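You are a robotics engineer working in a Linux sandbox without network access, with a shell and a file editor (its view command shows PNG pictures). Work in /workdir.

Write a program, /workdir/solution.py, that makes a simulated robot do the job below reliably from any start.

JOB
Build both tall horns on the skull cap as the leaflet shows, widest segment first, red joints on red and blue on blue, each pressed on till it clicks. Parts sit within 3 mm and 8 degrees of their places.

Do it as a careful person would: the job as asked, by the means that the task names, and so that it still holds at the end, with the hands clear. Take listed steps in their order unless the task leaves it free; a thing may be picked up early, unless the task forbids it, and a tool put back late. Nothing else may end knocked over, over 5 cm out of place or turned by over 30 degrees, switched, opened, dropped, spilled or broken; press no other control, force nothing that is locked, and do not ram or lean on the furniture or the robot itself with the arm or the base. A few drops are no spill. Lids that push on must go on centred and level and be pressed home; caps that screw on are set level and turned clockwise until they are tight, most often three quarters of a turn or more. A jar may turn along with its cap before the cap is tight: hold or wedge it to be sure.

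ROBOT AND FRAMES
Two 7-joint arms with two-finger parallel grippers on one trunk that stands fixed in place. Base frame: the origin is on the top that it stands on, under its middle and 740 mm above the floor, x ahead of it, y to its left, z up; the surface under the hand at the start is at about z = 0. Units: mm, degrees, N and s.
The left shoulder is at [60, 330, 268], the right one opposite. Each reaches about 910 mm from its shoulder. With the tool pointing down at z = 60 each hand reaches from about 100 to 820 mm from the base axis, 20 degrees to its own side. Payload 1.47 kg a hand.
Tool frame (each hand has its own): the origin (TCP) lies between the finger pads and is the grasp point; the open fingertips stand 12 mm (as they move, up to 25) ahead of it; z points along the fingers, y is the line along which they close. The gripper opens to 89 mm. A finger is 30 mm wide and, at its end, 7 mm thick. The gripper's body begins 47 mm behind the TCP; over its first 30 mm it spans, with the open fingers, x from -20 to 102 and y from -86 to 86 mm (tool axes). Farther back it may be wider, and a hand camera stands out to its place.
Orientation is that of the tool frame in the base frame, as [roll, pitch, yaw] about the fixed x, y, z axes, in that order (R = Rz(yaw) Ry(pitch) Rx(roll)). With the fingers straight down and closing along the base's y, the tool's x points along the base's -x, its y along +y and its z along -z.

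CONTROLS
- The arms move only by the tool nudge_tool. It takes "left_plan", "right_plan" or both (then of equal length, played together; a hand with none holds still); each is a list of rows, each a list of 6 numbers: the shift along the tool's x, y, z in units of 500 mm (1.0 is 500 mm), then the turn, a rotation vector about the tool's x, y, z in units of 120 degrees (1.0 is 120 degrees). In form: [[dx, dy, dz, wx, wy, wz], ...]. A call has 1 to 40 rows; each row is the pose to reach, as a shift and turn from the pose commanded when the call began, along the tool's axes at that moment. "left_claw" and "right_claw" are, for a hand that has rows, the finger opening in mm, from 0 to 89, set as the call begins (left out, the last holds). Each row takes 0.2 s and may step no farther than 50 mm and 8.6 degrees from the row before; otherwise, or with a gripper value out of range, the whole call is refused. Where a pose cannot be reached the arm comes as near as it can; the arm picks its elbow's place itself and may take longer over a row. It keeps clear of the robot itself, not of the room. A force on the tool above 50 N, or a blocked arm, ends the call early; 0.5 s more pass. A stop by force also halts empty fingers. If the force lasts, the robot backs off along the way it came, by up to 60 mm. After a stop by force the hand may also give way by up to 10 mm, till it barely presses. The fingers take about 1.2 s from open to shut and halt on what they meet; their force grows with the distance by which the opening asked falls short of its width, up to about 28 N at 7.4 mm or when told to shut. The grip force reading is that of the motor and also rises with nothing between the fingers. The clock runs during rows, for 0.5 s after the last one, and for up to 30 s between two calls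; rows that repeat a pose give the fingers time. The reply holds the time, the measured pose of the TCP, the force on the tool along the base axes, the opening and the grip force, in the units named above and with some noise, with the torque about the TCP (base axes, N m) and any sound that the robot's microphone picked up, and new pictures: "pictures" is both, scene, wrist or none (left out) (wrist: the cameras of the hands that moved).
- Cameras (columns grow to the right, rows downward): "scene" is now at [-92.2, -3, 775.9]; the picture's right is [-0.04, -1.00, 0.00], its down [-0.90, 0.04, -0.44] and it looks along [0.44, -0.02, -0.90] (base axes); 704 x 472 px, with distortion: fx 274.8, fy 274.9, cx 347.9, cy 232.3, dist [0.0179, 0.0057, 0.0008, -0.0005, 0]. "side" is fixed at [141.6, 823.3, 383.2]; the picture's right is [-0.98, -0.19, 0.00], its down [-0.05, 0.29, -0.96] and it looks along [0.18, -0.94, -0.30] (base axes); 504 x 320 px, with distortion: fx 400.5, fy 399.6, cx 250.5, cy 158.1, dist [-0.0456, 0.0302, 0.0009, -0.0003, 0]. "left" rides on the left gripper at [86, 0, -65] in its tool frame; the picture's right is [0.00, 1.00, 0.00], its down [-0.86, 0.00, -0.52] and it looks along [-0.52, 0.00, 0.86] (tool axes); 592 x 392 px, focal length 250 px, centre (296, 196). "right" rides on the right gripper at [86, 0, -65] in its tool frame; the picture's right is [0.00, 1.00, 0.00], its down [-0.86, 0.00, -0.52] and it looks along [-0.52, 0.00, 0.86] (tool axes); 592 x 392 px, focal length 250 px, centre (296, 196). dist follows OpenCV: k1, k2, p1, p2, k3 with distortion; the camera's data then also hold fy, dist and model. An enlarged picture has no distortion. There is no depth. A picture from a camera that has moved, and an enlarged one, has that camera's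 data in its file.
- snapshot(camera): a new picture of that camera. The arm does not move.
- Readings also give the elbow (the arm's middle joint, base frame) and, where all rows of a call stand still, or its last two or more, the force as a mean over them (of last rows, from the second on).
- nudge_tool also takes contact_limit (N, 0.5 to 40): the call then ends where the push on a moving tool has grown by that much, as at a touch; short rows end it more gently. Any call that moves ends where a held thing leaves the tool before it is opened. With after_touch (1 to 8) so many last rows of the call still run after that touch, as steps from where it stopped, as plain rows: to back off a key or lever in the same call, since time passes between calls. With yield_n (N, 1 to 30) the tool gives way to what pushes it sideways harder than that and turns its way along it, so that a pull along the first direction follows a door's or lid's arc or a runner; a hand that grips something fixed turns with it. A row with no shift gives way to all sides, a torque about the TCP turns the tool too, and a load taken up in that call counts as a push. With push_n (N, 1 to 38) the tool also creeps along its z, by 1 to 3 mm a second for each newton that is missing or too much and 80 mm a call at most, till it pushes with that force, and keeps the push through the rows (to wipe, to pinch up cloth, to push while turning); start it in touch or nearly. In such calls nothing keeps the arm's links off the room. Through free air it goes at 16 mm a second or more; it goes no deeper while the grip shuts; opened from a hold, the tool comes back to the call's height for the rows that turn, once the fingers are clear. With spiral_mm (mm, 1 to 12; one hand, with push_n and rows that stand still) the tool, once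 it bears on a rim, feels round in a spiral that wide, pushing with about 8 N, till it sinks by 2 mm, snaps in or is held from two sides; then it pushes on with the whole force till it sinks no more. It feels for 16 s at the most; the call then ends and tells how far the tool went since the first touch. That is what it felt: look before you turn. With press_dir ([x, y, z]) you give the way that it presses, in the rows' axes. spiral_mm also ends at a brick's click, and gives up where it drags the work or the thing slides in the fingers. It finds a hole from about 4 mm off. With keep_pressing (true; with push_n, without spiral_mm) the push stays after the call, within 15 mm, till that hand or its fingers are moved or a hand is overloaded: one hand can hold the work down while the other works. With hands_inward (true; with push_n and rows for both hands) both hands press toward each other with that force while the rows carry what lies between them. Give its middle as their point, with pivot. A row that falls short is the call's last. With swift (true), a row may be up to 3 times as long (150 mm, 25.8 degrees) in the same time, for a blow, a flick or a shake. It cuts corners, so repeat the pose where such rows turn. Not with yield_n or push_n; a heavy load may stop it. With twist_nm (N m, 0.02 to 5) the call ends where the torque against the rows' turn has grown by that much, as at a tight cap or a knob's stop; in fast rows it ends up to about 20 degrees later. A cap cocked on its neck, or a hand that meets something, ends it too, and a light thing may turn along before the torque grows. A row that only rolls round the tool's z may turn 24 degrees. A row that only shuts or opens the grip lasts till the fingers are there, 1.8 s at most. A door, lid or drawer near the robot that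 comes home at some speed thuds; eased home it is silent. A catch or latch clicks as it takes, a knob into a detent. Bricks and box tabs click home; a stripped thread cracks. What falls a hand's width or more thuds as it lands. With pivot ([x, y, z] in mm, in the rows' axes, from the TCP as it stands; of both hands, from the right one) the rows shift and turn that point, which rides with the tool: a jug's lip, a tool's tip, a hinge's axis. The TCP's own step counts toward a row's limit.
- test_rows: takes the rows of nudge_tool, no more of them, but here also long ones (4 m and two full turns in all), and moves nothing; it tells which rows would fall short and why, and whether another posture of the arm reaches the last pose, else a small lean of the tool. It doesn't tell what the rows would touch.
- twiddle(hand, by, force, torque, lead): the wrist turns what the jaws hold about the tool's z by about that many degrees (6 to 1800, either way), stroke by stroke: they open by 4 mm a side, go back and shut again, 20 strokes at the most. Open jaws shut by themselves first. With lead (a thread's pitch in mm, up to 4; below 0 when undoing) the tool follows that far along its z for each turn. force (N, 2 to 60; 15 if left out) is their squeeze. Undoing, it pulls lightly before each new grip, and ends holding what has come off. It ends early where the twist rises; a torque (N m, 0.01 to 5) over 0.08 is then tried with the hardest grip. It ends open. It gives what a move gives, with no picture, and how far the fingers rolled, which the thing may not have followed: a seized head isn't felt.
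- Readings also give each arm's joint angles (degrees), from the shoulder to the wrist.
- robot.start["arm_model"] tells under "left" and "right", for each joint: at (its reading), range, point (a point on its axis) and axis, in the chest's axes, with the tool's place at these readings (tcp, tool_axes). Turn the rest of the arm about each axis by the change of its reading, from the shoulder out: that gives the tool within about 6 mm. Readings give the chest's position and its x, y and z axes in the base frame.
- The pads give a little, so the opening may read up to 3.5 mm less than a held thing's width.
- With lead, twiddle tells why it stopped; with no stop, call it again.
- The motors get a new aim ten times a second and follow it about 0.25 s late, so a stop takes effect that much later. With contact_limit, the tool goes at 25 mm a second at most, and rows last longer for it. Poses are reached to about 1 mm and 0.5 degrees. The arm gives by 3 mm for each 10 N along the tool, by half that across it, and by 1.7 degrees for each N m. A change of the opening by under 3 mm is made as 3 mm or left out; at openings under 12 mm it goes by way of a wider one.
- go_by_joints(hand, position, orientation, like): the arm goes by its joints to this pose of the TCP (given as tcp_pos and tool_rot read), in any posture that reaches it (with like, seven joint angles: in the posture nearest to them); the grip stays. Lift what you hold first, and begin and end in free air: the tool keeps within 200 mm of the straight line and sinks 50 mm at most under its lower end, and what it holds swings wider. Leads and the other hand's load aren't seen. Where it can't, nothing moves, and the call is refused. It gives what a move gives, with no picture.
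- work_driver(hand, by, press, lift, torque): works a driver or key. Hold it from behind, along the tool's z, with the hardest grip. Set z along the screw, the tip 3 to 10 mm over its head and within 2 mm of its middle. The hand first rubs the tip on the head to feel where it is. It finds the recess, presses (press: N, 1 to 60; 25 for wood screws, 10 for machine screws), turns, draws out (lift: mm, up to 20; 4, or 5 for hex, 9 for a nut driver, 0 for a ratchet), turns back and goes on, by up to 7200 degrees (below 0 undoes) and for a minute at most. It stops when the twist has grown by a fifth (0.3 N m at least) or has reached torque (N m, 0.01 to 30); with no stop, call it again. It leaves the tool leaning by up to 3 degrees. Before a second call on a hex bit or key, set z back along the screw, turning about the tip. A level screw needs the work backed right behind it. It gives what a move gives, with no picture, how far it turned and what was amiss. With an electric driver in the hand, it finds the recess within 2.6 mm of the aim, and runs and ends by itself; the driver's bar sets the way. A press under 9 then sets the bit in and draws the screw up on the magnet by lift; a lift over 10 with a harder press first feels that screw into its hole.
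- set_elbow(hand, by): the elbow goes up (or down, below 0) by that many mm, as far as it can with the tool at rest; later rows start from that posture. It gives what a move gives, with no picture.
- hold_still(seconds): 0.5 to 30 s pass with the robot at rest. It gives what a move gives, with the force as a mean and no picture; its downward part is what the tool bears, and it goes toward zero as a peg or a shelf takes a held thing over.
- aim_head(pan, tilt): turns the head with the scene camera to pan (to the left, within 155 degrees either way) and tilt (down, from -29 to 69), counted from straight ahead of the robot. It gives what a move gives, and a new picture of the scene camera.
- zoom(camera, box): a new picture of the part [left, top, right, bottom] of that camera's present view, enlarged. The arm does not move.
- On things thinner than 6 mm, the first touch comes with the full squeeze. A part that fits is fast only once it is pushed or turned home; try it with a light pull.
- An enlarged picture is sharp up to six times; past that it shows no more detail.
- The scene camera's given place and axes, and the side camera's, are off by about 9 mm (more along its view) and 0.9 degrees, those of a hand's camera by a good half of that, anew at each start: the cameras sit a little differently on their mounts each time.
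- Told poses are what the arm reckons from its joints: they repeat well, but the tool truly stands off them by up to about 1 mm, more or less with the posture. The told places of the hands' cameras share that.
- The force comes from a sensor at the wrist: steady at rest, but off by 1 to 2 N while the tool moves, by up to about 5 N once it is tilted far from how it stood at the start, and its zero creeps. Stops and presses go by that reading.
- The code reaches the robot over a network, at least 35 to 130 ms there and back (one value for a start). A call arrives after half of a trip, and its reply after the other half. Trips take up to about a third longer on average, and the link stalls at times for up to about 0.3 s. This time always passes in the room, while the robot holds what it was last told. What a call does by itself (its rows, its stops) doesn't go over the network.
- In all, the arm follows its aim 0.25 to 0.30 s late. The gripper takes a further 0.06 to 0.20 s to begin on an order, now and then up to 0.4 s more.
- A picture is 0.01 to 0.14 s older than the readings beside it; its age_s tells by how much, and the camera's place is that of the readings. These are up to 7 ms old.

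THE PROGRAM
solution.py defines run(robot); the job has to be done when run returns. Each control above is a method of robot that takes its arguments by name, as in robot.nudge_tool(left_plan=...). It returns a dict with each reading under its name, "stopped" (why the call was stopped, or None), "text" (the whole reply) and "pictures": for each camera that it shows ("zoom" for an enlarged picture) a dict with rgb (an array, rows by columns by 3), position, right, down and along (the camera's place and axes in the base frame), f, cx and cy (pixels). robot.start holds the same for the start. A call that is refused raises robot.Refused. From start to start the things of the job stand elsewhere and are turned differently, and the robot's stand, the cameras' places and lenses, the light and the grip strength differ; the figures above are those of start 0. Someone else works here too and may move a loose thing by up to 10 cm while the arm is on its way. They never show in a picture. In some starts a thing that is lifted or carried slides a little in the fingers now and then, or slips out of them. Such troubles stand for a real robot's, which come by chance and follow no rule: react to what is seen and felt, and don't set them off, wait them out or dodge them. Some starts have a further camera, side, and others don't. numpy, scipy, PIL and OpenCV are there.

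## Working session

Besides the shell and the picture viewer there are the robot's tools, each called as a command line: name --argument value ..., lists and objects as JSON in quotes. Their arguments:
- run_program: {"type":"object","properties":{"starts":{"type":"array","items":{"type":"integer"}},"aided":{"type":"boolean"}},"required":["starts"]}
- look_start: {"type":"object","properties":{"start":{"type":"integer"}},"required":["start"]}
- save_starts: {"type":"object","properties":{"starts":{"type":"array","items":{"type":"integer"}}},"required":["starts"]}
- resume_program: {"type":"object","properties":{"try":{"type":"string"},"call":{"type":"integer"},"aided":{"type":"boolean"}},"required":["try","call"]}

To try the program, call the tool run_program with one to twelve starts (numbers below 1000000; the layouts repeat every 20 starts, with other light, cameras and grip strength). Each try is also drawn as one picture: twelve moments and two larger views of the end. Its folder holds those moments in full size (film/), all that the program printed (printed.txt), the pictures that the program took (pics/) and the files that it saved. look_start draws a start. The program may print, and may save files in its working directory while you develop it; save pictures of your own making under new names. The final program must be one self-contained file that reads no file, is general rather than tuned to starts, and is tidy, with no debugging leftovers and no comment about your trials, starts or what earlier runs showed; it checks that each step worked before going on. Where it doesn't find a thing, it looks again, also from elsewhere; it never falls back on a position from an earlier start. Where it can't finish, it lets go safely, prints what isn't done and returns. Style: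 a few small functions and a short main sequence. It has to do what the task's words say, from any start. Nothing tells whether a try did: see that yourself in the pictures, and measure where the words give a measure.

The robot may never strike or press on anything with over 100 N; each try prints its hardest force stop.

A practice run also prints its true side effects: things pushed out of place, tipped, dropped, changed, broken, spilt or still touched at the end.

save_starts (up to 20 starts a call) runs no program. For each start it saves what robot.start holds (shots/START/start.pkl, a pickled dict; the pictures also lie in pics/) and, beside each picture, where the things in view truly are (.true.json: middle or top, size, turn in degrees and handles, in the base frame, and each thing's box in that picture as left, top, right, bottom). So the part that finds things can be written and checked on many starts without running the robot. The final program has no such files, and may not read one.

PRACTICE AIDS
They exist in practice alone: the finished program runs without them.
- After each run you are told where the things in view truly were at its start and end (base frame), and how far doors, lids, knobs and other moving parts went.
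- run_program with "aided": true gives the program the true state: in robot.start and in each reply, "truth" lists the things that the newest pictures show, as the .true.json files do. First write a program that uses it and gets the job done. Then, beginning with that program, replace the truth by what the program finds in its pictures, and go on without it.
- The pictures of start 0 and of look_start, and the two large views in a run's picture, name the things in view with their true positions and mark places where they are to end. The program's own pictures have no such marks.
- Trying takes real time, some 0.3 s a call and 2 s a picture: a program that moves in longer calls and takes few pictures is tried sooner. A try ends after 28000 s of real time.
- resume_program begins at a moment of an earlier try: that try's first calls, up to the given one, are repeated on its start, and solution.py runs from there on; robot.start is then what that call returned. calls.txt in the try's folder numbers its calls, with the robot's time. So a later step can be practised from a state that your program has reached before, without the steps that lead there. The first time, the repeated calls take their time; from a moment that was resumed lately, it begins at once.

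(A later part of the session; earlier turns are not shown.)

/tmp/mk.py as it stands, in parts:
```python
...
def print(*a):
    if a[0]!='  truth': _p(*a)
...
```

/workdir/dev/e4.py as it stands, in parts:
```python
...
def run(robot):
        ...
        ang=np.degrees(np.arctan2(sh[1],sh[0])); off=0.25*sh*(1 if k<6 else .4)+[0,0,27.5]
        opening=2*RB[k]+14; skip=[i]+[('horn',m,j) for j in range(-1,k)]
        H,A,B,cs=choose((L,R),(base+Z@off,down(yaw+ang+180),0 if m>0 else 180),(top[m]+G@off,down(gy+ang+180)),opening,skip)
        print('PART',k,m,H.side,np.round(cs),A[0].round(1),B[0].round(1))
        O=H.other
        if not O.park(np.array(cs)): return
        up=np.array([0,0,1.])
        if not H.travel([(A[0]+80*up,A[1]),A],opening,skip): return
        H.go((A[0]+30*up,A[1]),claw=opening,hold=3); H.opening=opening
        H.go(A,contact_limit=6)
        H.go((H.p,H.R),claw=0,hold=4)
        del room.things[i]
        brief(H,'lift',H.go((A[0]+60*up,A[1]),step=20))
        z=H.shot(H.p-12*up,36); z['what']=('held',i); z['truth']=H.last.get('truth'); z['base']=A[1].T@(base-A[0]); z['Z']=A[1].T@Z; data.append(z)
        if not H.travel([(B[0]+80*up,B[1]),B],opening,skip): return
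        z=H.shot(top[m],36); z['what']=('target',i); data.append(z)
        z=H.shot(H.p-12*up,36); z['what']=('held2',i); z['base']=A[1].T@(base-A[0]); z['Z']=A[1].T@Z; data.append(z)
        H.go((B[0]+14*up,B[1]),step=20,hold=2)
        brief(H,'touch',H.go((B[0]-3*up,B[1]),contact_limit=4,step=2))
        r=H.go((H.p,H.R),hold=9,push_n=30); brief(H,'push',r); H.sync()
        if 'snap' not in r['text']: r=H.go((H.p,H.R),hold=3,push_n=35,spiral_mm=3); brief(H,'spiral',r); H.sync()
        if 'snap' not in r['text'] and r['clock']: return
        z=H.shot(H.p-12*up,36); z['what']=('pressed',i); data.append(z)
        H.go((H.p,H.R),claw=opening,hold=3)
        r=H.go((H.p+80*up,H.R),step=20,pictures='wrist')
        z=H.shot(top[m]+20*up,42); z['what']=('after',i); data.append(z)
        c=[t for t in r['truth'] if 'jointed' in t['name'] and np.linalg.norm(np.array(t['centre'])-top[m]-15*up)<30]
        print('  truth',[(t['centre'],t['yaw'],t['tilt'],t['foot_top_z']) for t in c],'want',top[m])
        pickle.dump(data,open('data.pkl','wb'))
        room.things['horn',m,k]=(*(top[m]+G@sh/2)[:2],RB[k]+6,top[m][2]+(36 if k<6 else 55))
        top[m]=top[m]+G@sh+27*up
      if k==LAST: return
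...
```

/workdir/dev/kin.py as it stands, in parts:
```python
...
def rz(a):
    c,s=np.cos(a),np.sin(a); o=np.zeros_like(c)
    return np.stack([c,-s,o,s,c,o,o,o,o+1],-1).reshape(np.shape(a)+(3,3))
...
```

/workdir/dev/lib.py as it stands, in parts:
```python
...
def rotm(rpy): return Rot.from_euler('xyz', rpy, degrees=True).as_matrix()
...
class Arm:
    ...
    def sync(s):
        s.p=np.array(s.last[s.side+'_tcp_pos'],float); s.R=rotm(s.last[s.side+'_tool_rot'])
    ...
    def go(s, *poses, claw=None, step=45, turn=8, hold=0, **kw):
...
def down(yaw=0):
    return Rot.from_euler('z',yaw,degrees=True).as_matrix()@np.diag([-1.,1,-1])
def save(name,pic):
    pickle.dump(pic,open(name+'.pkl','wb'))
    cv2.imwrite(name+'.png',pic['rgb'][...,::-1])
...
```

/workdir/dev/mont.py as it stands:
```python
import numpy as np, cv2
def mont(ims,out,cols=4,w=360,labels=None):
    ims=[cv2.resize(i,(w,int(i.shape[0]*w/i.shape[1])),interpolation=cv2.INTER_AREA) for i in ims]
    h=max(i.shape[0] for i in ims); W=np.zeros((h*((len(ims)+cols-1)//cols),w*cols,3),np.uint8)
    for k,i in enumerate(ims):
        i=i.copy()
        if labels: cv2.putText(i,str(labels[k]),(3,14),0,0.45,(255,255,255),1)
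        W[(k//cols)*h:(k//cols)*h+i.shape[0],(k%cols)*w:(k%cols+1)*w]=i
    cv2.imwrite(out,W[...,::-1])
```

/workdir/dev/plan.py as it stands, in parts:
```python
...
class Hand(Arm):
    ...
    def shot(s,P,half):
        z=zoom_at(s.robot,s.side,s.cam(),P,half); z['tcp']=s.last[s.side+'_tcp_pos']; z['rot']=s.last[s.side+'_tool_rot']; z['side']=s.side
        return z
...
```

View /workdir/pics/m1.png

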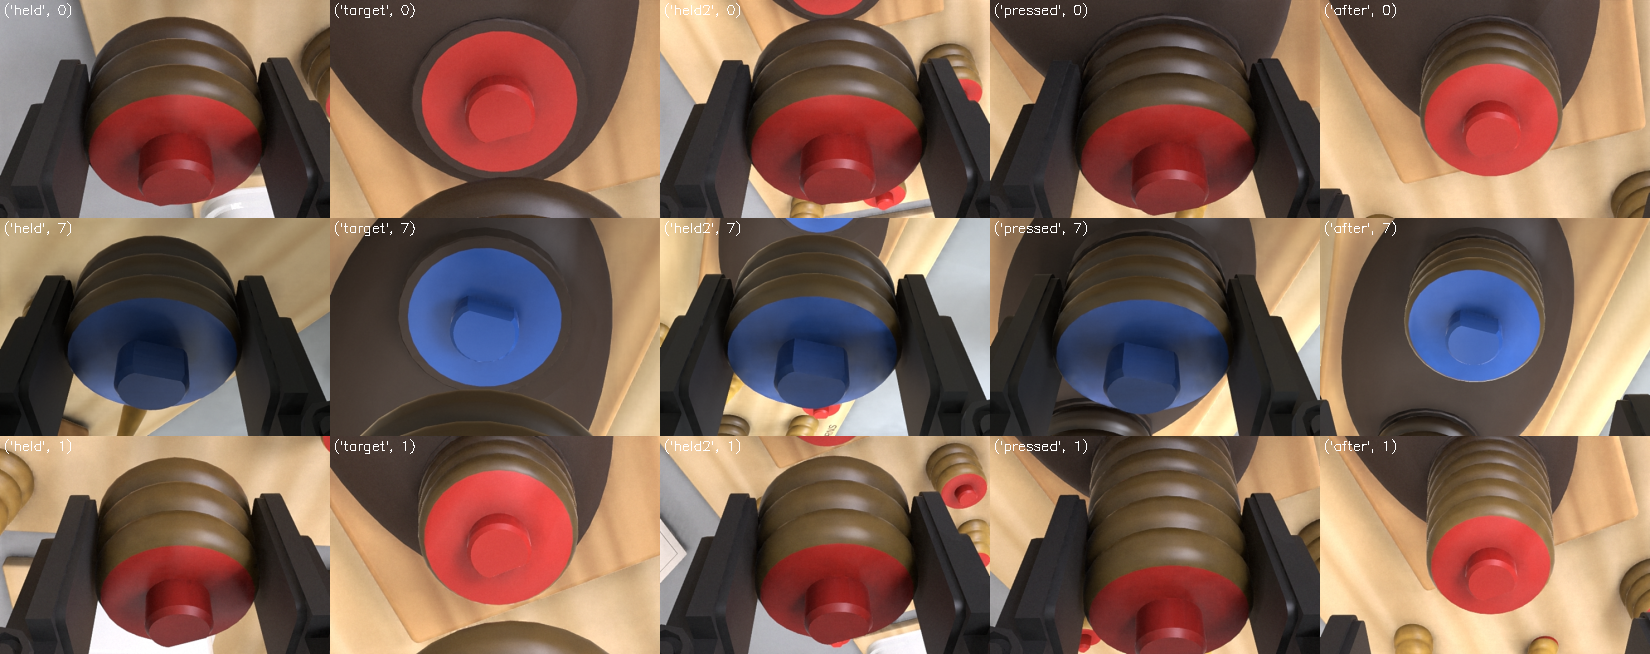

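```bash
cd /workdir; cat > dev/x.py <<'E'
def brief(H,t,r):
    s=H.side; extra=[l for l in r['text'].split('\n') if not l.startswith(('stopped','left_','right_','clock','chest','head','left joints','right joints'))]
    print(' ',t,r['clock'],r[s+'_tcp_pos'],r[s+'_tool_rot'],'F',r[s+'_wrist_force'],r[s+'_moment'],'w',r[s+'_width'],r[s+'_grasp_force'],extra)
    return 'snap' in r['text']
up=np.array([0,0,1.])
E
cat > /tmp/e.py <<'E'
def run(robot):
    H=Hand(robot,'right',None); p,R=H.p.copy(),H.R.copy()
    H.go((p,R),claw=63,hold=3)
    H.go((p+45*up,R)); 
    z=H.shot(p,40); save('a',z)
    q=p+[0.3,-3.9,0]+R@[0,0,0]
    H.go((q+45*up,R),claw=21,hold=5)
    H.go((q+30*up,R),hold=1)
    brief(H,'touch',H.go((q+18*up,R),contact_limit=4,step=2))
    z=H.shot(p,40); save('b',z)
    for n in (6,10,14,18,22,26,30,34,38):
        r=H.go((H.p,H.R),hold=4,push_n=n); H.sync()
        if brief(H,n,r): break
    z=H.shot(p,40); save('c',z)
    H.go((q+80*up,R))
E
cat dev/lib.py dev/kin.py dev/plan.py dev/x.py /tmp/e.py > solution.py
```

```text
(no output)
```

resume_program --try "007_start0" --call 73 --aided true

```text
start 0: the program ran to its end; ended at 130 s after 16 calls; force stops 0; side effects: none; picture: runs/008_start0/film.png
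truly, at the start (base frame, mm): red-jointed horn segment middle [365.0, 230.0, 27.0], turned -81.0 degrees; red-jointed horn segment middle [274.0, 281.0, 27.0], turned -62.0 degrees; red-jointed horn segment middle [194.0, 164.0, 27.0], turned -71.0 degrees; red-jointed horn segment middle [363.0, 320.0, 26.0], turned -109.0 degrees; red-jointed horn segment middle [195.0, 254.0, 26.0], turned -104.0 degrees; red-jointed horn segment middle [361.0, 144.0, 26.0], turned -64.0 degrees; red-jointed horn tip middle [283.0, 183.0, 36.0], turned -125.0 degrees; blue-jointed horn segment middle [275.0, -300.0, 27.0], turned -67.0 degrees; blue-jointed horn segment middle [361.0, -161.0, 27.0], turned -69.0 degrees; blue-jointed horn segment middle [361.0, -339.0, 27.0], turned -92.0 degrees; blue-jointed horn segment middle [278.0, -210.0, 26.0], turned -104.0 degrees; blue-jointed horn segment middle [366.0, -255.0, 26.0], turned -105.0 degrees; blue-jointed horn segment middle [194.0, -274.0, 26.0], turned -107.0 degrees; blue-jointed horn tip middle [200.0, -181.0, 36.0], turned -94.0 degrees; tall horn leaflet middle [543.0, -53.0, 133.0], turned -96.0 degrees; skull cap middle [260.0, -10.0, 37.0], turned -90.0 degrees
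truly, at the end (base frame, mm): red-jointed horn segment middle [260.0, 36.0, 73.0], turned -91.0 degrees; red-jointed horn segment middle [261.0, 39.0, 100.0], turned -90.0 degrees; red-jointed horn segment middle [195.0, 164.0, 27.0], turned -71.0 degrees; red-jointed horn segment middle [363.0, 320.0, 26.0], turned -109.0 degrees; red-jointed horn segment middle [195.0, 254.0, 26.0], turned -104.0 degrees; red-jointed horn segment middle [361.0, 144.0, 26.0], turned -64.0 degrees; red-jointed horn tip middle [283.0, 183.0, 36.0], turned -125.0 degrees; blue-jointed horn segment middle [259.0, -57.0, 73.0], turned -91.0 degrees; blue-jointed horn segment middle [260.0, -60.0, 100.0], turned -90.0 degrees; blue-jointed horn segment middle [361.0, -338.0, 27.0], turned -92.0 degrees; blue-jointed horn segment middle [278.0, -210.0, 26.0], turned -104.0 degrees; blue-jointed horn segment middle [366.0, -255.0, 26.0], turned -105.0 degrees; blue-jointed horn segment middle [194.0, -274.0, 26.0], turned -107.0 degrees; blue-jointed horn tip middle [200.0, -181.0, 36.0], turned -94.0 degrees; skull cap middle [260.0, -10.0, 37.0], turned -90.0 degrees; tall horn board middle [280.0, -10.0, 5.0], turned -90.0 degrees
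   stopped hand): the force on the tool changed by as much as was a
  touch 117.1 [261.8, -63.5, 135.5] [-179.9, 0.0, -67.1] F [0.0, 0.0, 0.5] [-0.02, 0.03, 0.0] w 21.2 0.6 []
  6 118.8 [262.0, -63.0, 135.4] [-179.8, 0.0, -67.2] F [0.3, -1.7, 4.7] [-0.08, 0.06, 0.02] w 21.2 0.4 []
  10 120.4 [262.0, -63.2, 135.6] [-179.8, -0.1, -67.1] F [-0.8, -3.9, 9.4] [-0.15, 0.1, 0.05] w 21.2 1.0 []
  14 121.9 [262.1, -63.2, 135.5] [-179.9, -0.1, -67.1] F [-1.9, -5.5, 13.9] [-0.21, 0.16, 0.06] w 21.6 1.4 []
  18 124.2 [263.2, -61.0, 135.4] [-179.5, 0.2, -67.0] F [-1.2, -0.4, 14.7] [-0.11, 0.15, 0.0] w 18.7 0.9 []
  22 125.8 [263.5, -60.8, 135.3] [-179.6, 0.2, -67.1] F [-3.1, -2.8, 22.3] [-0.22, 0.28, -0.01] w 19.3 1.4 []
  26 127.3 [263.6, -60.7, 135.2] [-179.7, 0.2, -67.1] F [-4.2, -4.1, 25.0] [-0.23, 0.32, -0.02] w 19.6 2.2 []
  30 128.9 [263.7, -60.9, 134.0] [-179.9, 0.1, -67.1] F [-5.5, -5.6, 28.7] [-0.31, 0.43, -0.01] w 19.6 2.7 ['heard: snap']
   stopped hand): the held thing left the tool; the commanded pose
```

```bash
cd /workdir; python - <<'E'
s=open('dev/e4.py').read()
a=s.index("        r=H.go((H.p,H.R),hold=9,push_n=30)"); b=s.index("        r=H.go((H.p+80*up")
s=s[:a]+'''        r=H.go((H.p,H.R),hold=4 if k<6 else 9,push_n=12 if k<6 else 38); brief(H,'push',r); H.sync()
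        z=H.shot(H.p-12*up,36); z['what']=('pressed',i); data.append(z)
        if H.p[2]>B[0][2]+4: pickle.dump(data,open('data.pkl','wb')); return
        H.go((H.p,H.R),claw=opening,hold=3)
        if 'snap' not in r['text'] and k<6:
            f=top[m]+G@sh+27*up
            H.go((B[0]+42*up,B[1]))
            H.go((f+42*up,B[1]),claw=2*PEG[k]+4,hold=5)
            H.go((f+30*up,B[1]),hold=1)
            brief(H,'touch2',H.go((f+20*up,B[1]),contact_limit=4,step=2))
            r=H.go((H.p,H.R),hold=8,push_n=38); brief(H,'push2',r); H.sync()
            H.go((H.p+3*up,H.R),claw=opening,hold=3)
            H.go((f+26*up,B[1])); H.p=H.p
        if 'snap' not in r['text'] and r['clock']: pickle.dump(data,open('data.pkl','wb')); return
'''+s[b:].replace("H.go((H.p+80*up,H.R),step=20,pictures='wrist')","H.go((B[0]+85*up,H.R),step=20,pictures='wrist')")
s=s.replace("RB=[","PEG=[9.6,8.6,7.7,6.7,5.6,4.3]\nRB=[")
open('dev/e4.py','w').write(s)
E
cat dev/lib.py dev/kin.py dev/plan.py dev/e4.py > solution.py
```

```text
(no output)
```

run_program --starts '[0]' --aided true

```text
start 0: the program ran to its end; ended at 60 s after 44 calls; force stops 1, the hardest at 55 N; side effects: th cap is still touched; picture: runs/009_start0/film.png
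truly, at the start (base frame, mm): red-jointed horn segment middle [365.0, 230.0, 27.0], turned -81.0 degrees; red-jointed horn segment middle [274.0, 281.0, 27.0], turned -62.0 degrees; red-jointed horn segment middle [194.0, 164.0, 27.0], turned -71.0 degrees; red-jointed horn segment middle [363.0, 320.0, 26.0], turned -109.0 degrees; red-jointed horn segment middle [195.0, 254.0, 26.0], turned -104.0 degrees; red-jointed horn segment middle [361.0, 144.0, 26.0], turned -64.0 degrees; red-jointed horn tip middle [283.0, 183.0, 36.0], turned -125.0 degrees; blue-jointed horn segment middle [275.0, -300.0, 27.0], turned -67.0 degrees; blue-jointed horn segment middle [361.0, -161.0, 27.0], turned -69.0 degrees; blue-jointed horn segment middle [361.0, -339.0, 27.0], turned -92.0 degrees; blue-jointed horn segment middle [278.0, -210.0, 26.0], turned -104.0 degrees; blue-jointed horn segment middle [366.0, -255.0, 26.0], turned -105.0 degrees; blue-jointed horn segment middle [194.0, -274.0, 26.0], turned -107.0 degrees; blue-jointed horn tip middle [200.0, -181.0, 36.0], turned -94.0 degrees; tall horn leaflet middle [543.0, -53.0, 133.0], turned -96.0 degrees; skull cap middle [260.0, -10.0, 37.0], turned -90.0 degrees
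truly, at the end (base frame, mm): red-jointed horn segment middle [260.0, 36.0, 73.0], turned -90.0 degrees; red-jointed horn segment middle [274.0, 281.0, 27.0], turned -62.0 degrees; red-jointed horn segment middle [194.0, 164.0, 27.0], turned -71.0 degrees; red-jointed horn segment middle [363.0, 320.0, 26.0], turned -109.0 degrees; red-jointed horn segment middle [195.0, 254.0, 26.0], turned -104.0 degrees; red-jointed horn segment middle [361.0, 144.0, 26.0], turned -64.0 degrees; red-jointed horn tip middle [283.0, 183.0, 36.0], turned -125.0 degrees; blue-jointed horn segment middle [281.0, -293.0, 27.0], turned -70.0 degrees; blue-jointed horn segment middle [361.0, -161.0, 27.0], turned -69.0 degrees; blue-jointed horn segment middle [361.0, -339.0, 27.0], turned -92.0 degrees; blue-jointed horn segment middle [278.0, -210.0, 26.0], turned -104.0 degrees; blue-jointed horn segment middle [366.0, -255.0, 26.0], turned -105.0 degrees; blue-jointed horn segment middle [194.0, -274.0, 26.0], turned -107.0 degrees; blue-jointed horn tip middle [200.0, -181.0, 36.0], turned -94.0 degrees; skull cap middle [260.0, -10.0, 37.0], turned -90.0 degrees; tall horn board middle [280.0, -10.0, 5.0], turned -90.0 degrees
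PART 0 -1 left [23. 23. 23.] [365.6 230.7  36.9] [260.2  36.5  82.9]
  lift 16.8 [365.6, 230.3, 97.1] [-180.0, 0.0, -96.8] F [0.0, -0.3, -0.1] [0.04, -0.01, 0.0] w 52.7 27.4 []
   stopped and): the force on the tool changed by as much as was as
  touch 23.8 [260.3, 36.1, 85.0] [-180.0, -0.1, -106.0] F [0.0, -0.2, 0.7] [-0.02, 0.02, 0.01] w 52.7 27.4 []
  push 25.3 [260.5, 35.8, 84.8] [-179.9, -0.1, -106.1] F [-3.9, 1.9, 10.8] [0.04, 0.07, 0.02] w 52.7 27.4 []
   stopped and): the force on the tool changed by as much as was as
  touch2 32.1 [260.1, 38.3, 108.9] [-180.0, 0.0, -105.6] F [-0.1, 0.1, 1.2] [0.02, -0.01, 0.0] w 23.2 0.0 []
   stopped and): the force on the tool passed its limit at 55 N (th
  push2 33.6 [262.0, 37.3, 107.4] [179.7, 0.2, -105.5] F [-0.2, -0.2, 2.0] [0.08, 0.0, -0.01] w 30.4 0.0 ['heard: snap', 'stops so far: 1, the hardest at 55 N']
  truth [([260.0, 36.0, 73.0], -90.0, 0, [55.0, 91.0])] want [260.   36.   55.4]
PART 0 1 right [25. 25. 25.] [ 275.1 -300.6   36.9] [260.2 -56.5  82.9]
   way right 27 16 2 [-16. -52.  29. 173.  26.  58.  39.]
   stopped hand): the force on the tool changed by as much as was a
   stopped hand): the held thing left the tool; the commanded pose 
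  lift 51.8 [275.1, -300.9, 97.4] [-179.8, -0.3, -50.8] F [0.2, 0.3, 0.3] [-0.04, 0.02, -0.01] w 0.0 22.7 ['stops so far: 1, the hardest at 55 N']
   stopped hand): the force on the tool changed by as much as was a
  touch 58.8 [260.7, -56.4, 88.5] [-179.9, 0.1, -73.9] F [0.2, 0.0, -0.1] [0.02, 0.04, 0.01] w 0.0 22.5 ['stops so far: 1, the hardest at 55 N']
  push 60.3 [260.7, -56.3, 88.4] [-179.9, 0.0, -74.0] F [-0.7, -3.9, 10.0] [-0.15, 0.06, 0.0] w 0.0 22.6 ['stops so far: 1, the hardest at 55 N']
```

```bash
cd /workdir; cat runs/009_start0/calls.txt | tail -22; ls runs/009_start0 runs/009_start0/film
```

```text
23 33.6 s nudge_tool
24 35.0 s nudge_tool
25 35.7 s nudge_tool
26 36.9 s nudge_tool
27 36.9 s zoom
28 38.8 s go_by_joints
29 43.2 s go_by_joints
30 45.3 s go_by_joints
31 46.0 s nudge_tool
32 47.6 s nudge_tool
33 48.7 s nudge_tool
34 50.8 s nudge_tool
35 51.8 s nudge_tool
36 51.9 s zoom
37 54.2 s go_by_joints
38 55.0 s nudge_tool
39 55.0 s zoom
40 55.1 s zoom
41 56.9 s nudge_tool
42 58.8 s nudge_tool
43 60.3 s nudge_tool
44 60.4 s zoom
runs/009_start0:
calls.txt
data.pkl
film
film.png
pics
printed.txt
solution.py

runs/009_start0/film:
00_0s.png
01_9s.png
02_15s.png
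03_21s.png
04_28s.png
05_34s.png
06_34s.png
07_39s.png
08_45s.png
09_51s.png
10_57s.png
11_60s.png
```

View /workdir/runs/009_start0/film.png

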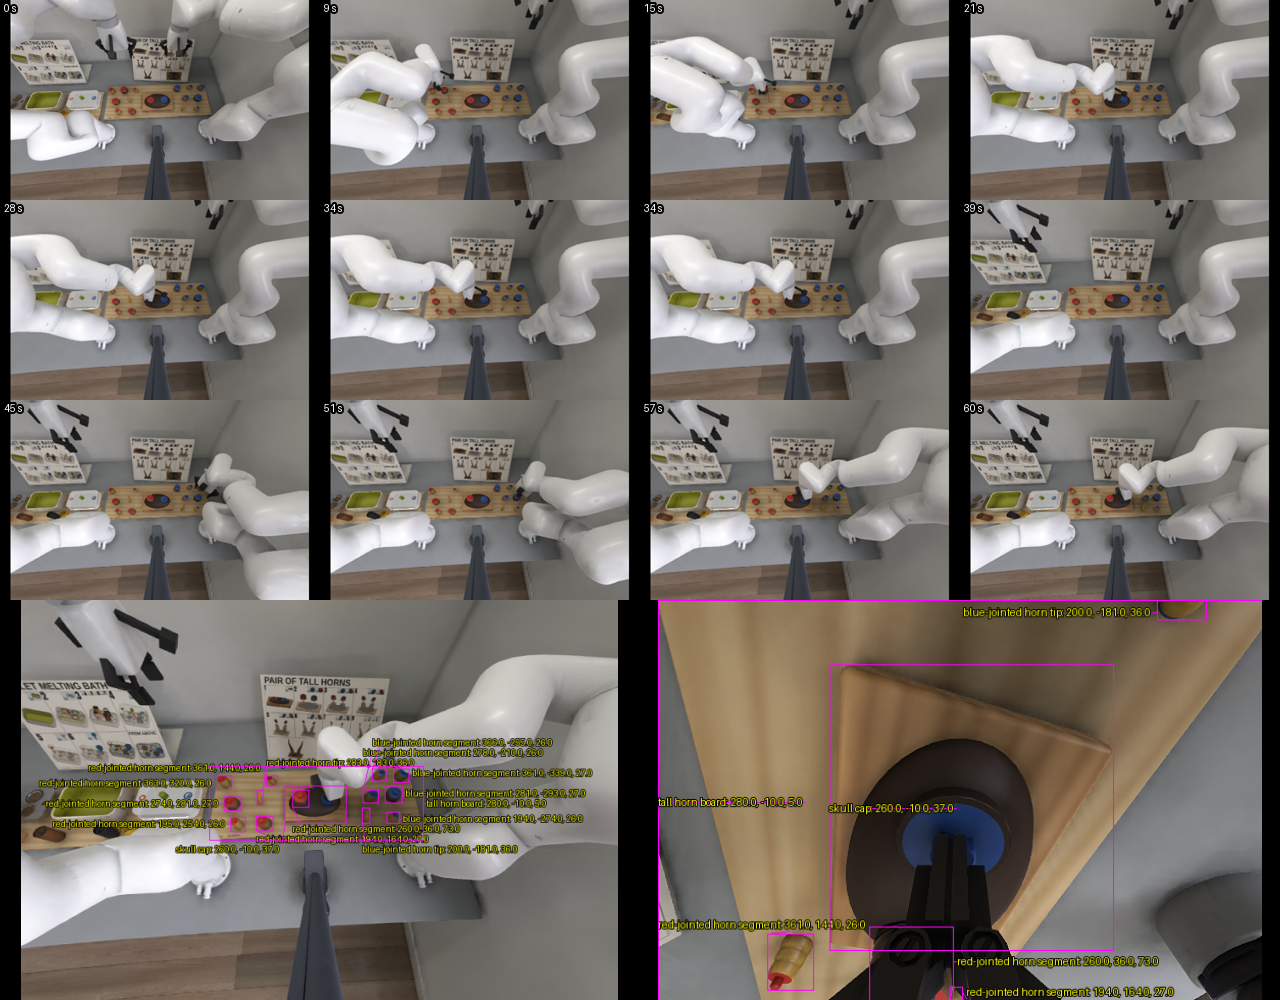

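```bash
cd /workdir; cat > /tmp/e.py <<'E'
def run(robot):
    H=Hand(robot,'right',None); p,R=H.p.copy(),H.R.copy()
    print(robot.start['text'][:900])
    r=H.go((p-30*up,R),contact_limit=6); print(r['text'][:1200])
    for i in range(5):
        r=H.go((H.p-4*up,R)); brief(H,'d',r); print(H.q)
    H.go((p+20*up,R),pictures='both')
E
cat dev/lib.py dev/kin.py dev/plan.py dev/x.py /tmp/e.py > solution.py
```

```text
(no output)
```

resume_program --try "009_start0" --call 32 --aided true

```text
start 0: the program ran to its end; ended at 53 s after 7 calls; force stops 1, the hardest at 55 N; side effects: none; picture: runs/010_start0/film.png
truly, at the start (base frame, mm): red-jointed horn segment middle [365.0, 230.0, 27.0], turned -81.0 degrees; red-jointed horn segment middle [274.0, 281.0, 27.0], turned -62.0 degrees; red-jointed horn segment middle [194.0, 164.0, 27.0], turned -71.0 degrees; red-jointed horn segment middle [363.0, 320.0, 26.0], turned -109.0 degrees; red-jointed horn segment middle [195.0, 254.0, 26.0], turned -104.0 degrees; red-jointed horn segment middle [361.0, 144.0, 26.0], turned -64.0 degrees; red-jointed horn tip middle [283.0, 183.0, 36.0], turned -125.0 degrees; blue-jointed horn segment middle [275.0, -300.0, 27.0], turned -67.0 degrees; blue-jointed horn segment middle [361.0, -161.0, 27.0], turned -69.0 degrees; blue-jointed horn segment middle [361.0, -339.0, 27.0], turned -92.0 degrees; blue-jointed horn segment middle [278.0, -210.0, 26.0], turned -104.0 degrees; blue-jointed horn segment middle [366.0, -255.0, 26.0], turned -105.0 degrees; blue-jointed horn segment middle [194.0, -274.0, 26.0], turned -107.0 degrees; blue-jointed horn tip middle [200.0, -181.0, 36.0], turned -94.0 degrees; tall horn leaflet middle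 [543.0, -53.0, 133.0], turned -96.0 degrees; skull cap middle [260.0, -10.0, 37.0], turned -90.0 degrees
truly, at the end (base frame, mm): red-jointed horn segment middle [260.0, 36.0, 73.0], turned -90.0 degrees; red-jointed horn segment middle [274.0, 281.0, 27.0], turned -62.0 degrees; red-jointed horn segment middle [194.0, 164.0, 27.0], turned -71.0 degrees; red-jointed horn segment middle [363.0, 319.0, 26.0], turned -109.0 degrees; red-jointed horn segment middle [195.0, 254.0, 26.0], turned -104.0 degrees; red-jointed horn segment middle [361.0, 144.0, 26.0], turned -64.0 degrees; red-jointed horn tip middle [283.0, 183.0, 36.0], turned -125.0 degrees; blue-jointed horn segment middle [279.0, -294.0, 27.0], turned -69.0 degrees; blue-jointed horn segment middle [361.0, -161.0, 27.0], turned -69.0 degrees; blue-jointed horn segment middle [361.0, -339.0, 27.0], turned -92.0 degrees; blue-jointed horn segment middle [278.0, -210.0, 26.0], turned -104.0 degrees; blue-jointed horn segment middle [366.0, -255.0, 26.0], turned -105.0 degrees; blue-jointed horn segment middle [194.0, -274.0, 26.0], turned -107.0 degrees; blue-jointed horn tip middle [200.0, -181.0, 36.0], turned -94.0 degrees; skull cap middle [260.0, -10.0, 37.0], turned -90.0 degrees; tall horn board middle [280.0, -10.0, 5.0], turned -90.0 degrees
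[275.1, -300.5, 67.0]
right_tool_rot: [179.9, 0.0, -50.9]
right_wrist_force: [0.2, 0.0, 0.0]
right_mean force: [0.33, 0.14, -0.3]
right_moment: [0.0, 0.04, 0.0]
right_width: 68.0
right_grasp_force: 0.2
right_joint angles: [-14.0, -39.5, 31.7, 176.9, 29.7, 42.3, 39.4]
right_elbow: [-81.1, -265.9, 522.1]
right joints allow a turn about the tool's z of: [10.0, -280.0]
chest position: [-0.1, 0.0, 267.9]
chest axes: [[1.0, 0.0, 0.0], [0.0, 1.0, 0.0], [0.0, 0.0, 1.0]]
head pan, tilt: [-2.5, 63.8]
stops so far: 1, the hardest at 55 N
   stopped hand): the force on the tool changed by as much as was a
clock: 48.6
left_tcp_pos: [358.5, 330.5, 436.7]
left_tool_rot: [180.0, 0.0, -89.8]
left_wrist_force: [0.1, -0.4, 0.0]
left_moment: [0.06, 0.01, 0.0]
left_width: 67.7
left_grasp_force: 0.0
left_joint angles: [1.4, -30.1, -0.9, 110.1, -0.5, 99.9, -89.3]
left_elbow: [-41.0, 333.1, 547.8]
right_tcp_pos: [275.4, -300.7, 64.1]
right_tool_rot: [180.0, -0.1, -50.9]
right_wrist_force: [-0.2, -0.1, 0.5]
right_moment: [0.01, -0.01, 0.0]
right_width: 68.0
right_grasp_force: 0.1
right_joint angles: [-14.0, -38.6, 31.8, 177.1, 29.9, 41.1, 39.3]
right_elbow: [-77.0, -267.2, 525.0]
right joints allow a turn about the tool's z of: [10.0, -280.0]
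chest position: [-0.1, 0.0, 267.9]
chest axes: [[1.0, 0.0, 0.0], [0.0, 1.0, 0.0], [0.0, 0.0, 1.0]]
head pan, tilt: [-2.5, 63.8]
stops so far: 1, the hardest at 55 N
stopped in row 1 (right hand): the force on the tool changed by as much as was asked; the commanded pose now lies on the row's line, as far along as the tool got
  d 49.4 [276.8, -299.6, 63.0] [-179.6, -0.2, -50.8] F [0.5, 0.8, 6.3] [0.16, -0.21, -0.02] w 68.8 2.0 ['stops so far: 1, the hardest at 55 N']
[-13.7 -38.2  31.8 177.2  30.4  40.2  39.1]
  d 50.2 [278.9, -298.8, 61.2] [-179.1, -0.3, -50.7] F [1.1, 3.2, 8.9] [0.22, -0.27, 0.06] w 69.7 4.3 ['stops so far: 1, the hardest at 55 N']
[-13.5 -37.2  31.9 177.3  30.9  38.8  38.8]
  d 51.0 [276.5, -299.9, 53.8] [-179.7, -0.1, -50.8] F [0.9, 1.5, 3.9] [0.05, -0.04, 0.01] w 70.0 1.8 ['stops so far: 1, the hardest at 55 N']
[-13.8 -35.1  32.5 177.6  31.1  36.8  38.9]
  d 51.7 [276.6, -300.4, 50.2] [-179.8, -0.1, -50.9] F [1.0, 1.1, 3.9] [0.05, -0.07, 0.0] w 70.4 1.5 ['stops so far: 1, the hardest at 55 N']
[-13.  -33.3  31.3 177.8  29.8  35.   39.9]
  d 52.5 [276.3, -300.4, 46.0] [-179.9, -0.2, -50.9] F [1.2, 0.8, 3.7] [0.03, -0.02, 0.01] w 70.4 1.8 ['stops so far: 1, the hardest at 55 N']
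[-12.9 -31.9  31.7 178.   30.1  33.5  39.9]
```

```bash
cd /workdir; ls runs/010_start0/pics runs/010_start0/film; python - <<'E'
import cv2,glob
exec(open('dev/mont.py').read())
fs=sorted(glob.glob('runs/010_start0/pics/*right.png'))+sorted(glob.glob('runs/009_start0/pics/*right.png'))+['runs/009_start0/film/07_39s.png','runs/009_start0/film/08_45s.png']
mont([cv2.imread(f)[...,::-1] for f in fs],'pics/m1.png',3,590,fs)
E
```

```text
runs/010_start0/film:
00_0s.png
01_9s.png
02_15s.png
03_21s.png
04_28s.png
05_34s.png
06_34s.png
07_39s.png
08_45s.png
09_51s.png
10_53s.png
11_53s.png

runs/010_start0/pics:
048_right.json
048_right.png
048_scene.json
048_scene.png
```

View /workdir/pics/m1.png

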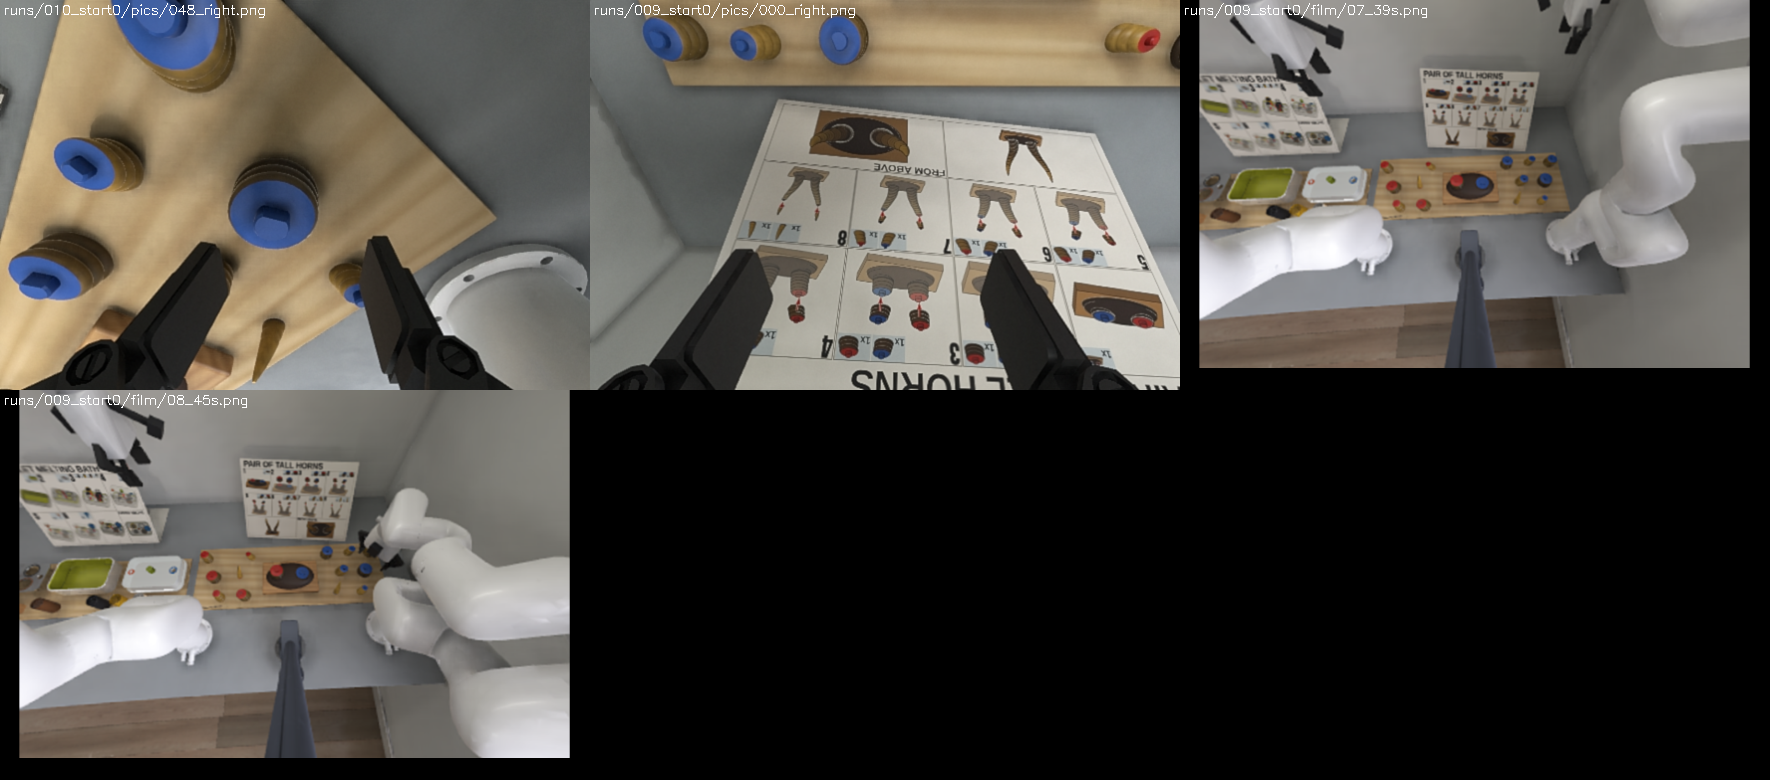

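```bash
cd /workdir; python - <<'E'
import cv2,glob
exec(open('dev/mont.py').read())
fs=['runs/009_start0/film/'+f for f in ('06_34s.png','07_39s.png','08_45s.png','10_57s.png')]
ims=[cv2.imread(f)[...,::-1] for f in fs]; print(ims[0].shape)
h,w=ims[0].shape[:2]
mont([cv2.resize(i[int(.36*h):int(.62*h),int(.5*w):int(.72*w)],None,fx=4,fy=4,interpolation=cv2.INTER_CUBIC) for i in ims],'pics/m1.png',4,420,fs)
E
```

```text
(400, 640, 3)
```

View /workdir/pics/m1.png

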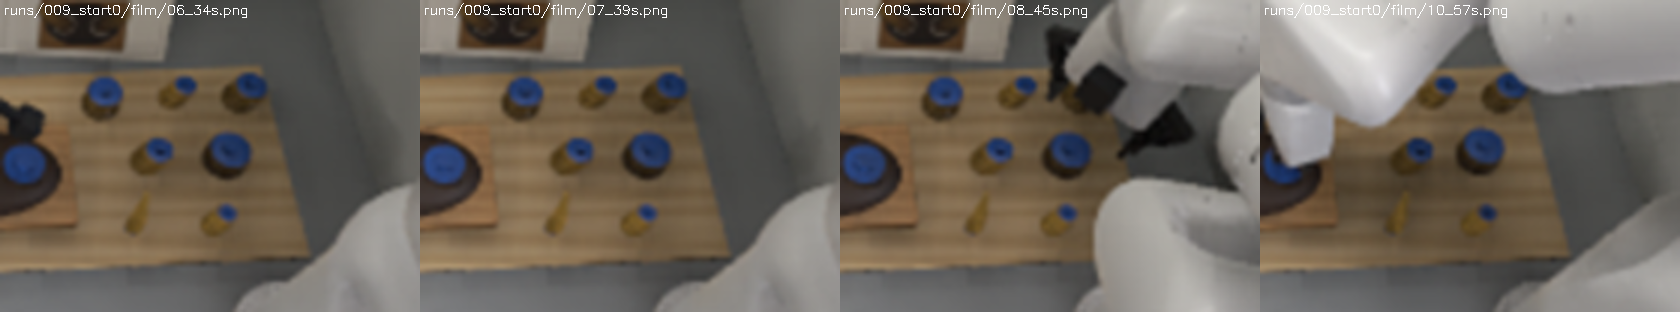

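```bash
cd /workdir; cat > /tmp/e.py <<'E'
def run(robot):
    H=Hand(robot,'right',None); R=down(-69-0+0) ; R=rotm([180,0,-50.9]); p=np.array([275.1,-300.6,36.9])
    def t(r): print(r['clock'],r['right_tcp_pos'],[(t['centre'],t['yaw'],t['tilt']) for t in r['truth'] if t['size'][0]==54 and 'blue' in t['name']])
    t(H.go((p+80*up,R),pictures='wrist'))
    t(H.go((p+30*up,R),claw=68,hold=3,pictures='wrist'))
    t(H.go((p,R),contact_limit=6,pictures='wrist'))
    t(H.go((H.p,R),hold=3,pictures='wrist'))
E
cat dev/lib.py dev/kin.py dev/plan.py dev/x.py /tmp/e.py > solution.py
```

```text
(no output)
```

resume_program --try "009_start0" --call 30 --aided true

```text
start 0: the program ran to its end; ended at 50 s after 4 calls; force stops 1, the hardest at 55 N; side effects: th blue0 is still touched; picture: runs/011_start0/film.png
truly, at the start (base frame, mm): red-jointed horn segment middle [365.0, 230.0, 27.0], turned -81.0 degrees; red-jointed horn segment middle [274.0, 281.0, 27.0], turned -62.0 degrees; red-jointed horn segment middle [194.0, 164.0, 27.0], turned -71.0 degrees; red-jointed horn segment middle [363.0, 320.0, 26.0], turned -109.0 degrees; red-jointed horn segment middle [195.0, 254.0, 26.0], turned -104.0 degrees; red-jointed horn segment middle [361.0, 144.0, 26.0], turned -64.0 degrees; red-jointed horn tip middle [283.0, 183.0, 36.0], turned -125.0 degrees; blue-jointed horn segment middle [275.0, -300.0, 27.0], turned -67.0 degrees; blue-jointed horn segment middle [361.0, -161.0, 27.0], turned -69.0 degrees; blue-jointed horn segment middle [361.0, -339.0, 27.0], turned -92.0 degrees; blue-jointed horn segment middle [278.0, -210.0, 26.0], turned -104.0 degrees; blue-jointed horn segment middle [366.0, -255.0, 26.0], turned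 -105.0 degrees; blue-jointed horn segment middle [194.0, -274.0, 26.0], turned -107.0 degrees; blue-jointed horn tip middle [200.0, -181.0, 36.0], turned -94.0 degrees; tall horn leaflet middle [543.0, -53.0, 133.0], turned -96.0 degrees; skull cap middle [260.0, -10.0, 37.0], turned -90.0 degrees
truly, at the end (base frame, mm): red-jointed horn segment middle [260.0, 36.0, 73.0], turned -90.0 degrees; red-jointed horn segment middle [274.0, 281.0, 27.0], turned -62.0 degrees; red-jointed horn segment middle [194.0, 164.0, 27.0], turned -71.0 degrees; red-jointed horn segment middle [363.0, 319.0, 26.0], turned -109.0 degrees; red-jointed horn segment middle [195.0, 254.0, 26.0], turned -104.0 degrees; red-jointed horn segment middle [361.0, 144.0, 26.0], turned -64.0 degrees; red-jointed horn tip middle [283.0, 183.0, 36.0], turned -125.0 degrees; blue-jointed horn segment middle [298.0, -280.0, 27.0], turned -69.0 degrees; blue-jointed horn segment middle [361.0, -161.0, 27.0], turned -69.0 degrees; blue-jointed horn segment middle [361.0, -339.0, 27.0], turned -92.0 degrees; blue-jointed horn segment middle [278.0, -210.0, 26.0], turned -104.0 degrees; blue-jointed horn segment middle [366.0, -255.0, 26.0], turned -105.0 degrees; blue-jointed horn segment middle [194.0, -274.0, 26.0], turned -107.0 degrees; blue-jointed horn tip middle [200.0, -181.0, 36.0], turned -94.0 degrees; skull cap middle [260.0, -10.0, 37.0], turned -90.0 degrees; tall horn board middle [280.0, -10.0, 5.0], turned -90.0 degrees
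46.0 [275.2, -300.7, 116.8] [([275.0, -300.0, 27.0], -67.0, 0)]
47.6 [274.9, -300.6, 67.0] [([298.0, -280.0, 27.0], -69.0, 0)]
   stopped hand): the force on the tool changed by as much as was a
48.7 [275.2, -300.8, 64.2] [([298.0, -280.0, 27.0], -69.0, 0)]
50.1 [275.3, -300.7, 64.2] [([298.0, -280.0, 27.0], -69.0, 0)]
```

```bash
cd /workdir; python - <<'E'
s=open('dev/e4.py').read()
a=s.index("        r=H.go((H.p,H.R),hold=4 if"); b=s.index("        r=H.go((B[0]+85*up")
s=s[:a]+'''        ok=press(H,12 if k<6 else 42)
        z=H.shot(H.p-12*up,36); z['what']=('pressed',i); data.append(z)
        if H.p[2]>B[0][2]+4: pickle.dump(data,open('data.pkl','wb')); return
        H.go((H.p,H.R),claw=opening,hold=3)
        if not ok and k<6:
            f=top[m]+G@sh+27*up
            H.go((B[0]+42*up,B[1]))
            H.go((f+42*up,B[1]),claw=2*PEG[k]+8,hold=5)
            H.go((f+28*up,B[1]),hold=1)
            brief(H,'pinch',H.go((H.p,H.R),claw=0,hold=2))
            ok=press(H,42)
            H.go((H.p+1*up,H.R),claw=opening,hold=3)
        if not ok: pickle.dump(data,open('data.pkl','wb')); return
'''+s[b:]
s=s.replace("def run(","""def press(H,most):
    for n in range(14):
        F=np.array(H.last[H.side+'_wrist_force'])
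        if F[2]>most: break
        r=H.go((H.p+[F[0]*0.12,F[1]*0.12,-np.clip((most+3-F[2])*0.2,0.8,3)],H.R),step=1.5,hold=1)
        print('    ',H.p.round(1),r[H.side+'_tcp_pos'],r[H.side+'_wrist_force'],r[H.side+'_width'],'snap' in r['text'])
        if 'snap' in r['text']: break
    ok='snap' in r['text']; H.go((r[H.side+'_tcp_pos'],H.R),step=4); return ok
def run(""")
s=s.replace("""        H.go((A[0]+30*up,A[1]),claw=opening,hold=3); H.opening=opening
""","""        z=H.shot(base+20*up,42); z['what']=('hover',i); data.append(z)
        r=H.go((A[0]+(33 if k<6 else 50)*up,A[1]),claw=opening,hold=3,pictures='wrist'); H.opening=opening
        z=H.shot(base+20*up,42); z['what']=('near',i); data.append(z)
        t2=min([u for u in r['truth'] if u['name']==t['name'] and abs(u['size'][0]-t['size'][0])<1 and abs(u['size'][1]-t['size'][1])<2],key=lambda u:np.linalg.norm(np.subtract(u['centre'],t['centre'])))
        if np.linalg.norm(np.subtract(t2['centre'],t['centre']))>3:
            print('MOVED',t2); W=rz(np.radians(t2['yaw']-t['yaw'])); mv=lambda p:t2['centre']+W@(p-t['centre'])
            A=(mv(A[0]),W@A[1]); base=mv(base); Z=W@Z
            H.go((A[0]+(33 if k<6 else 50)*up,A[1]),hold=2)
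""")
s=s.replace("""        H.go((H.p,H.R),claw=0,hold=4)
""","""        z=H.shot(H.p-12*up,36); z['what']=('between',i); data.append(z)
        H.go((H.p,H.R),claw=0,hold=4)
""")
open('dev/e4.py','w').write(s)
E
cat dev/lib.py dev/kin.py dev/plan.py dev/e4.py > solution.py
```

```text
(no output)
```

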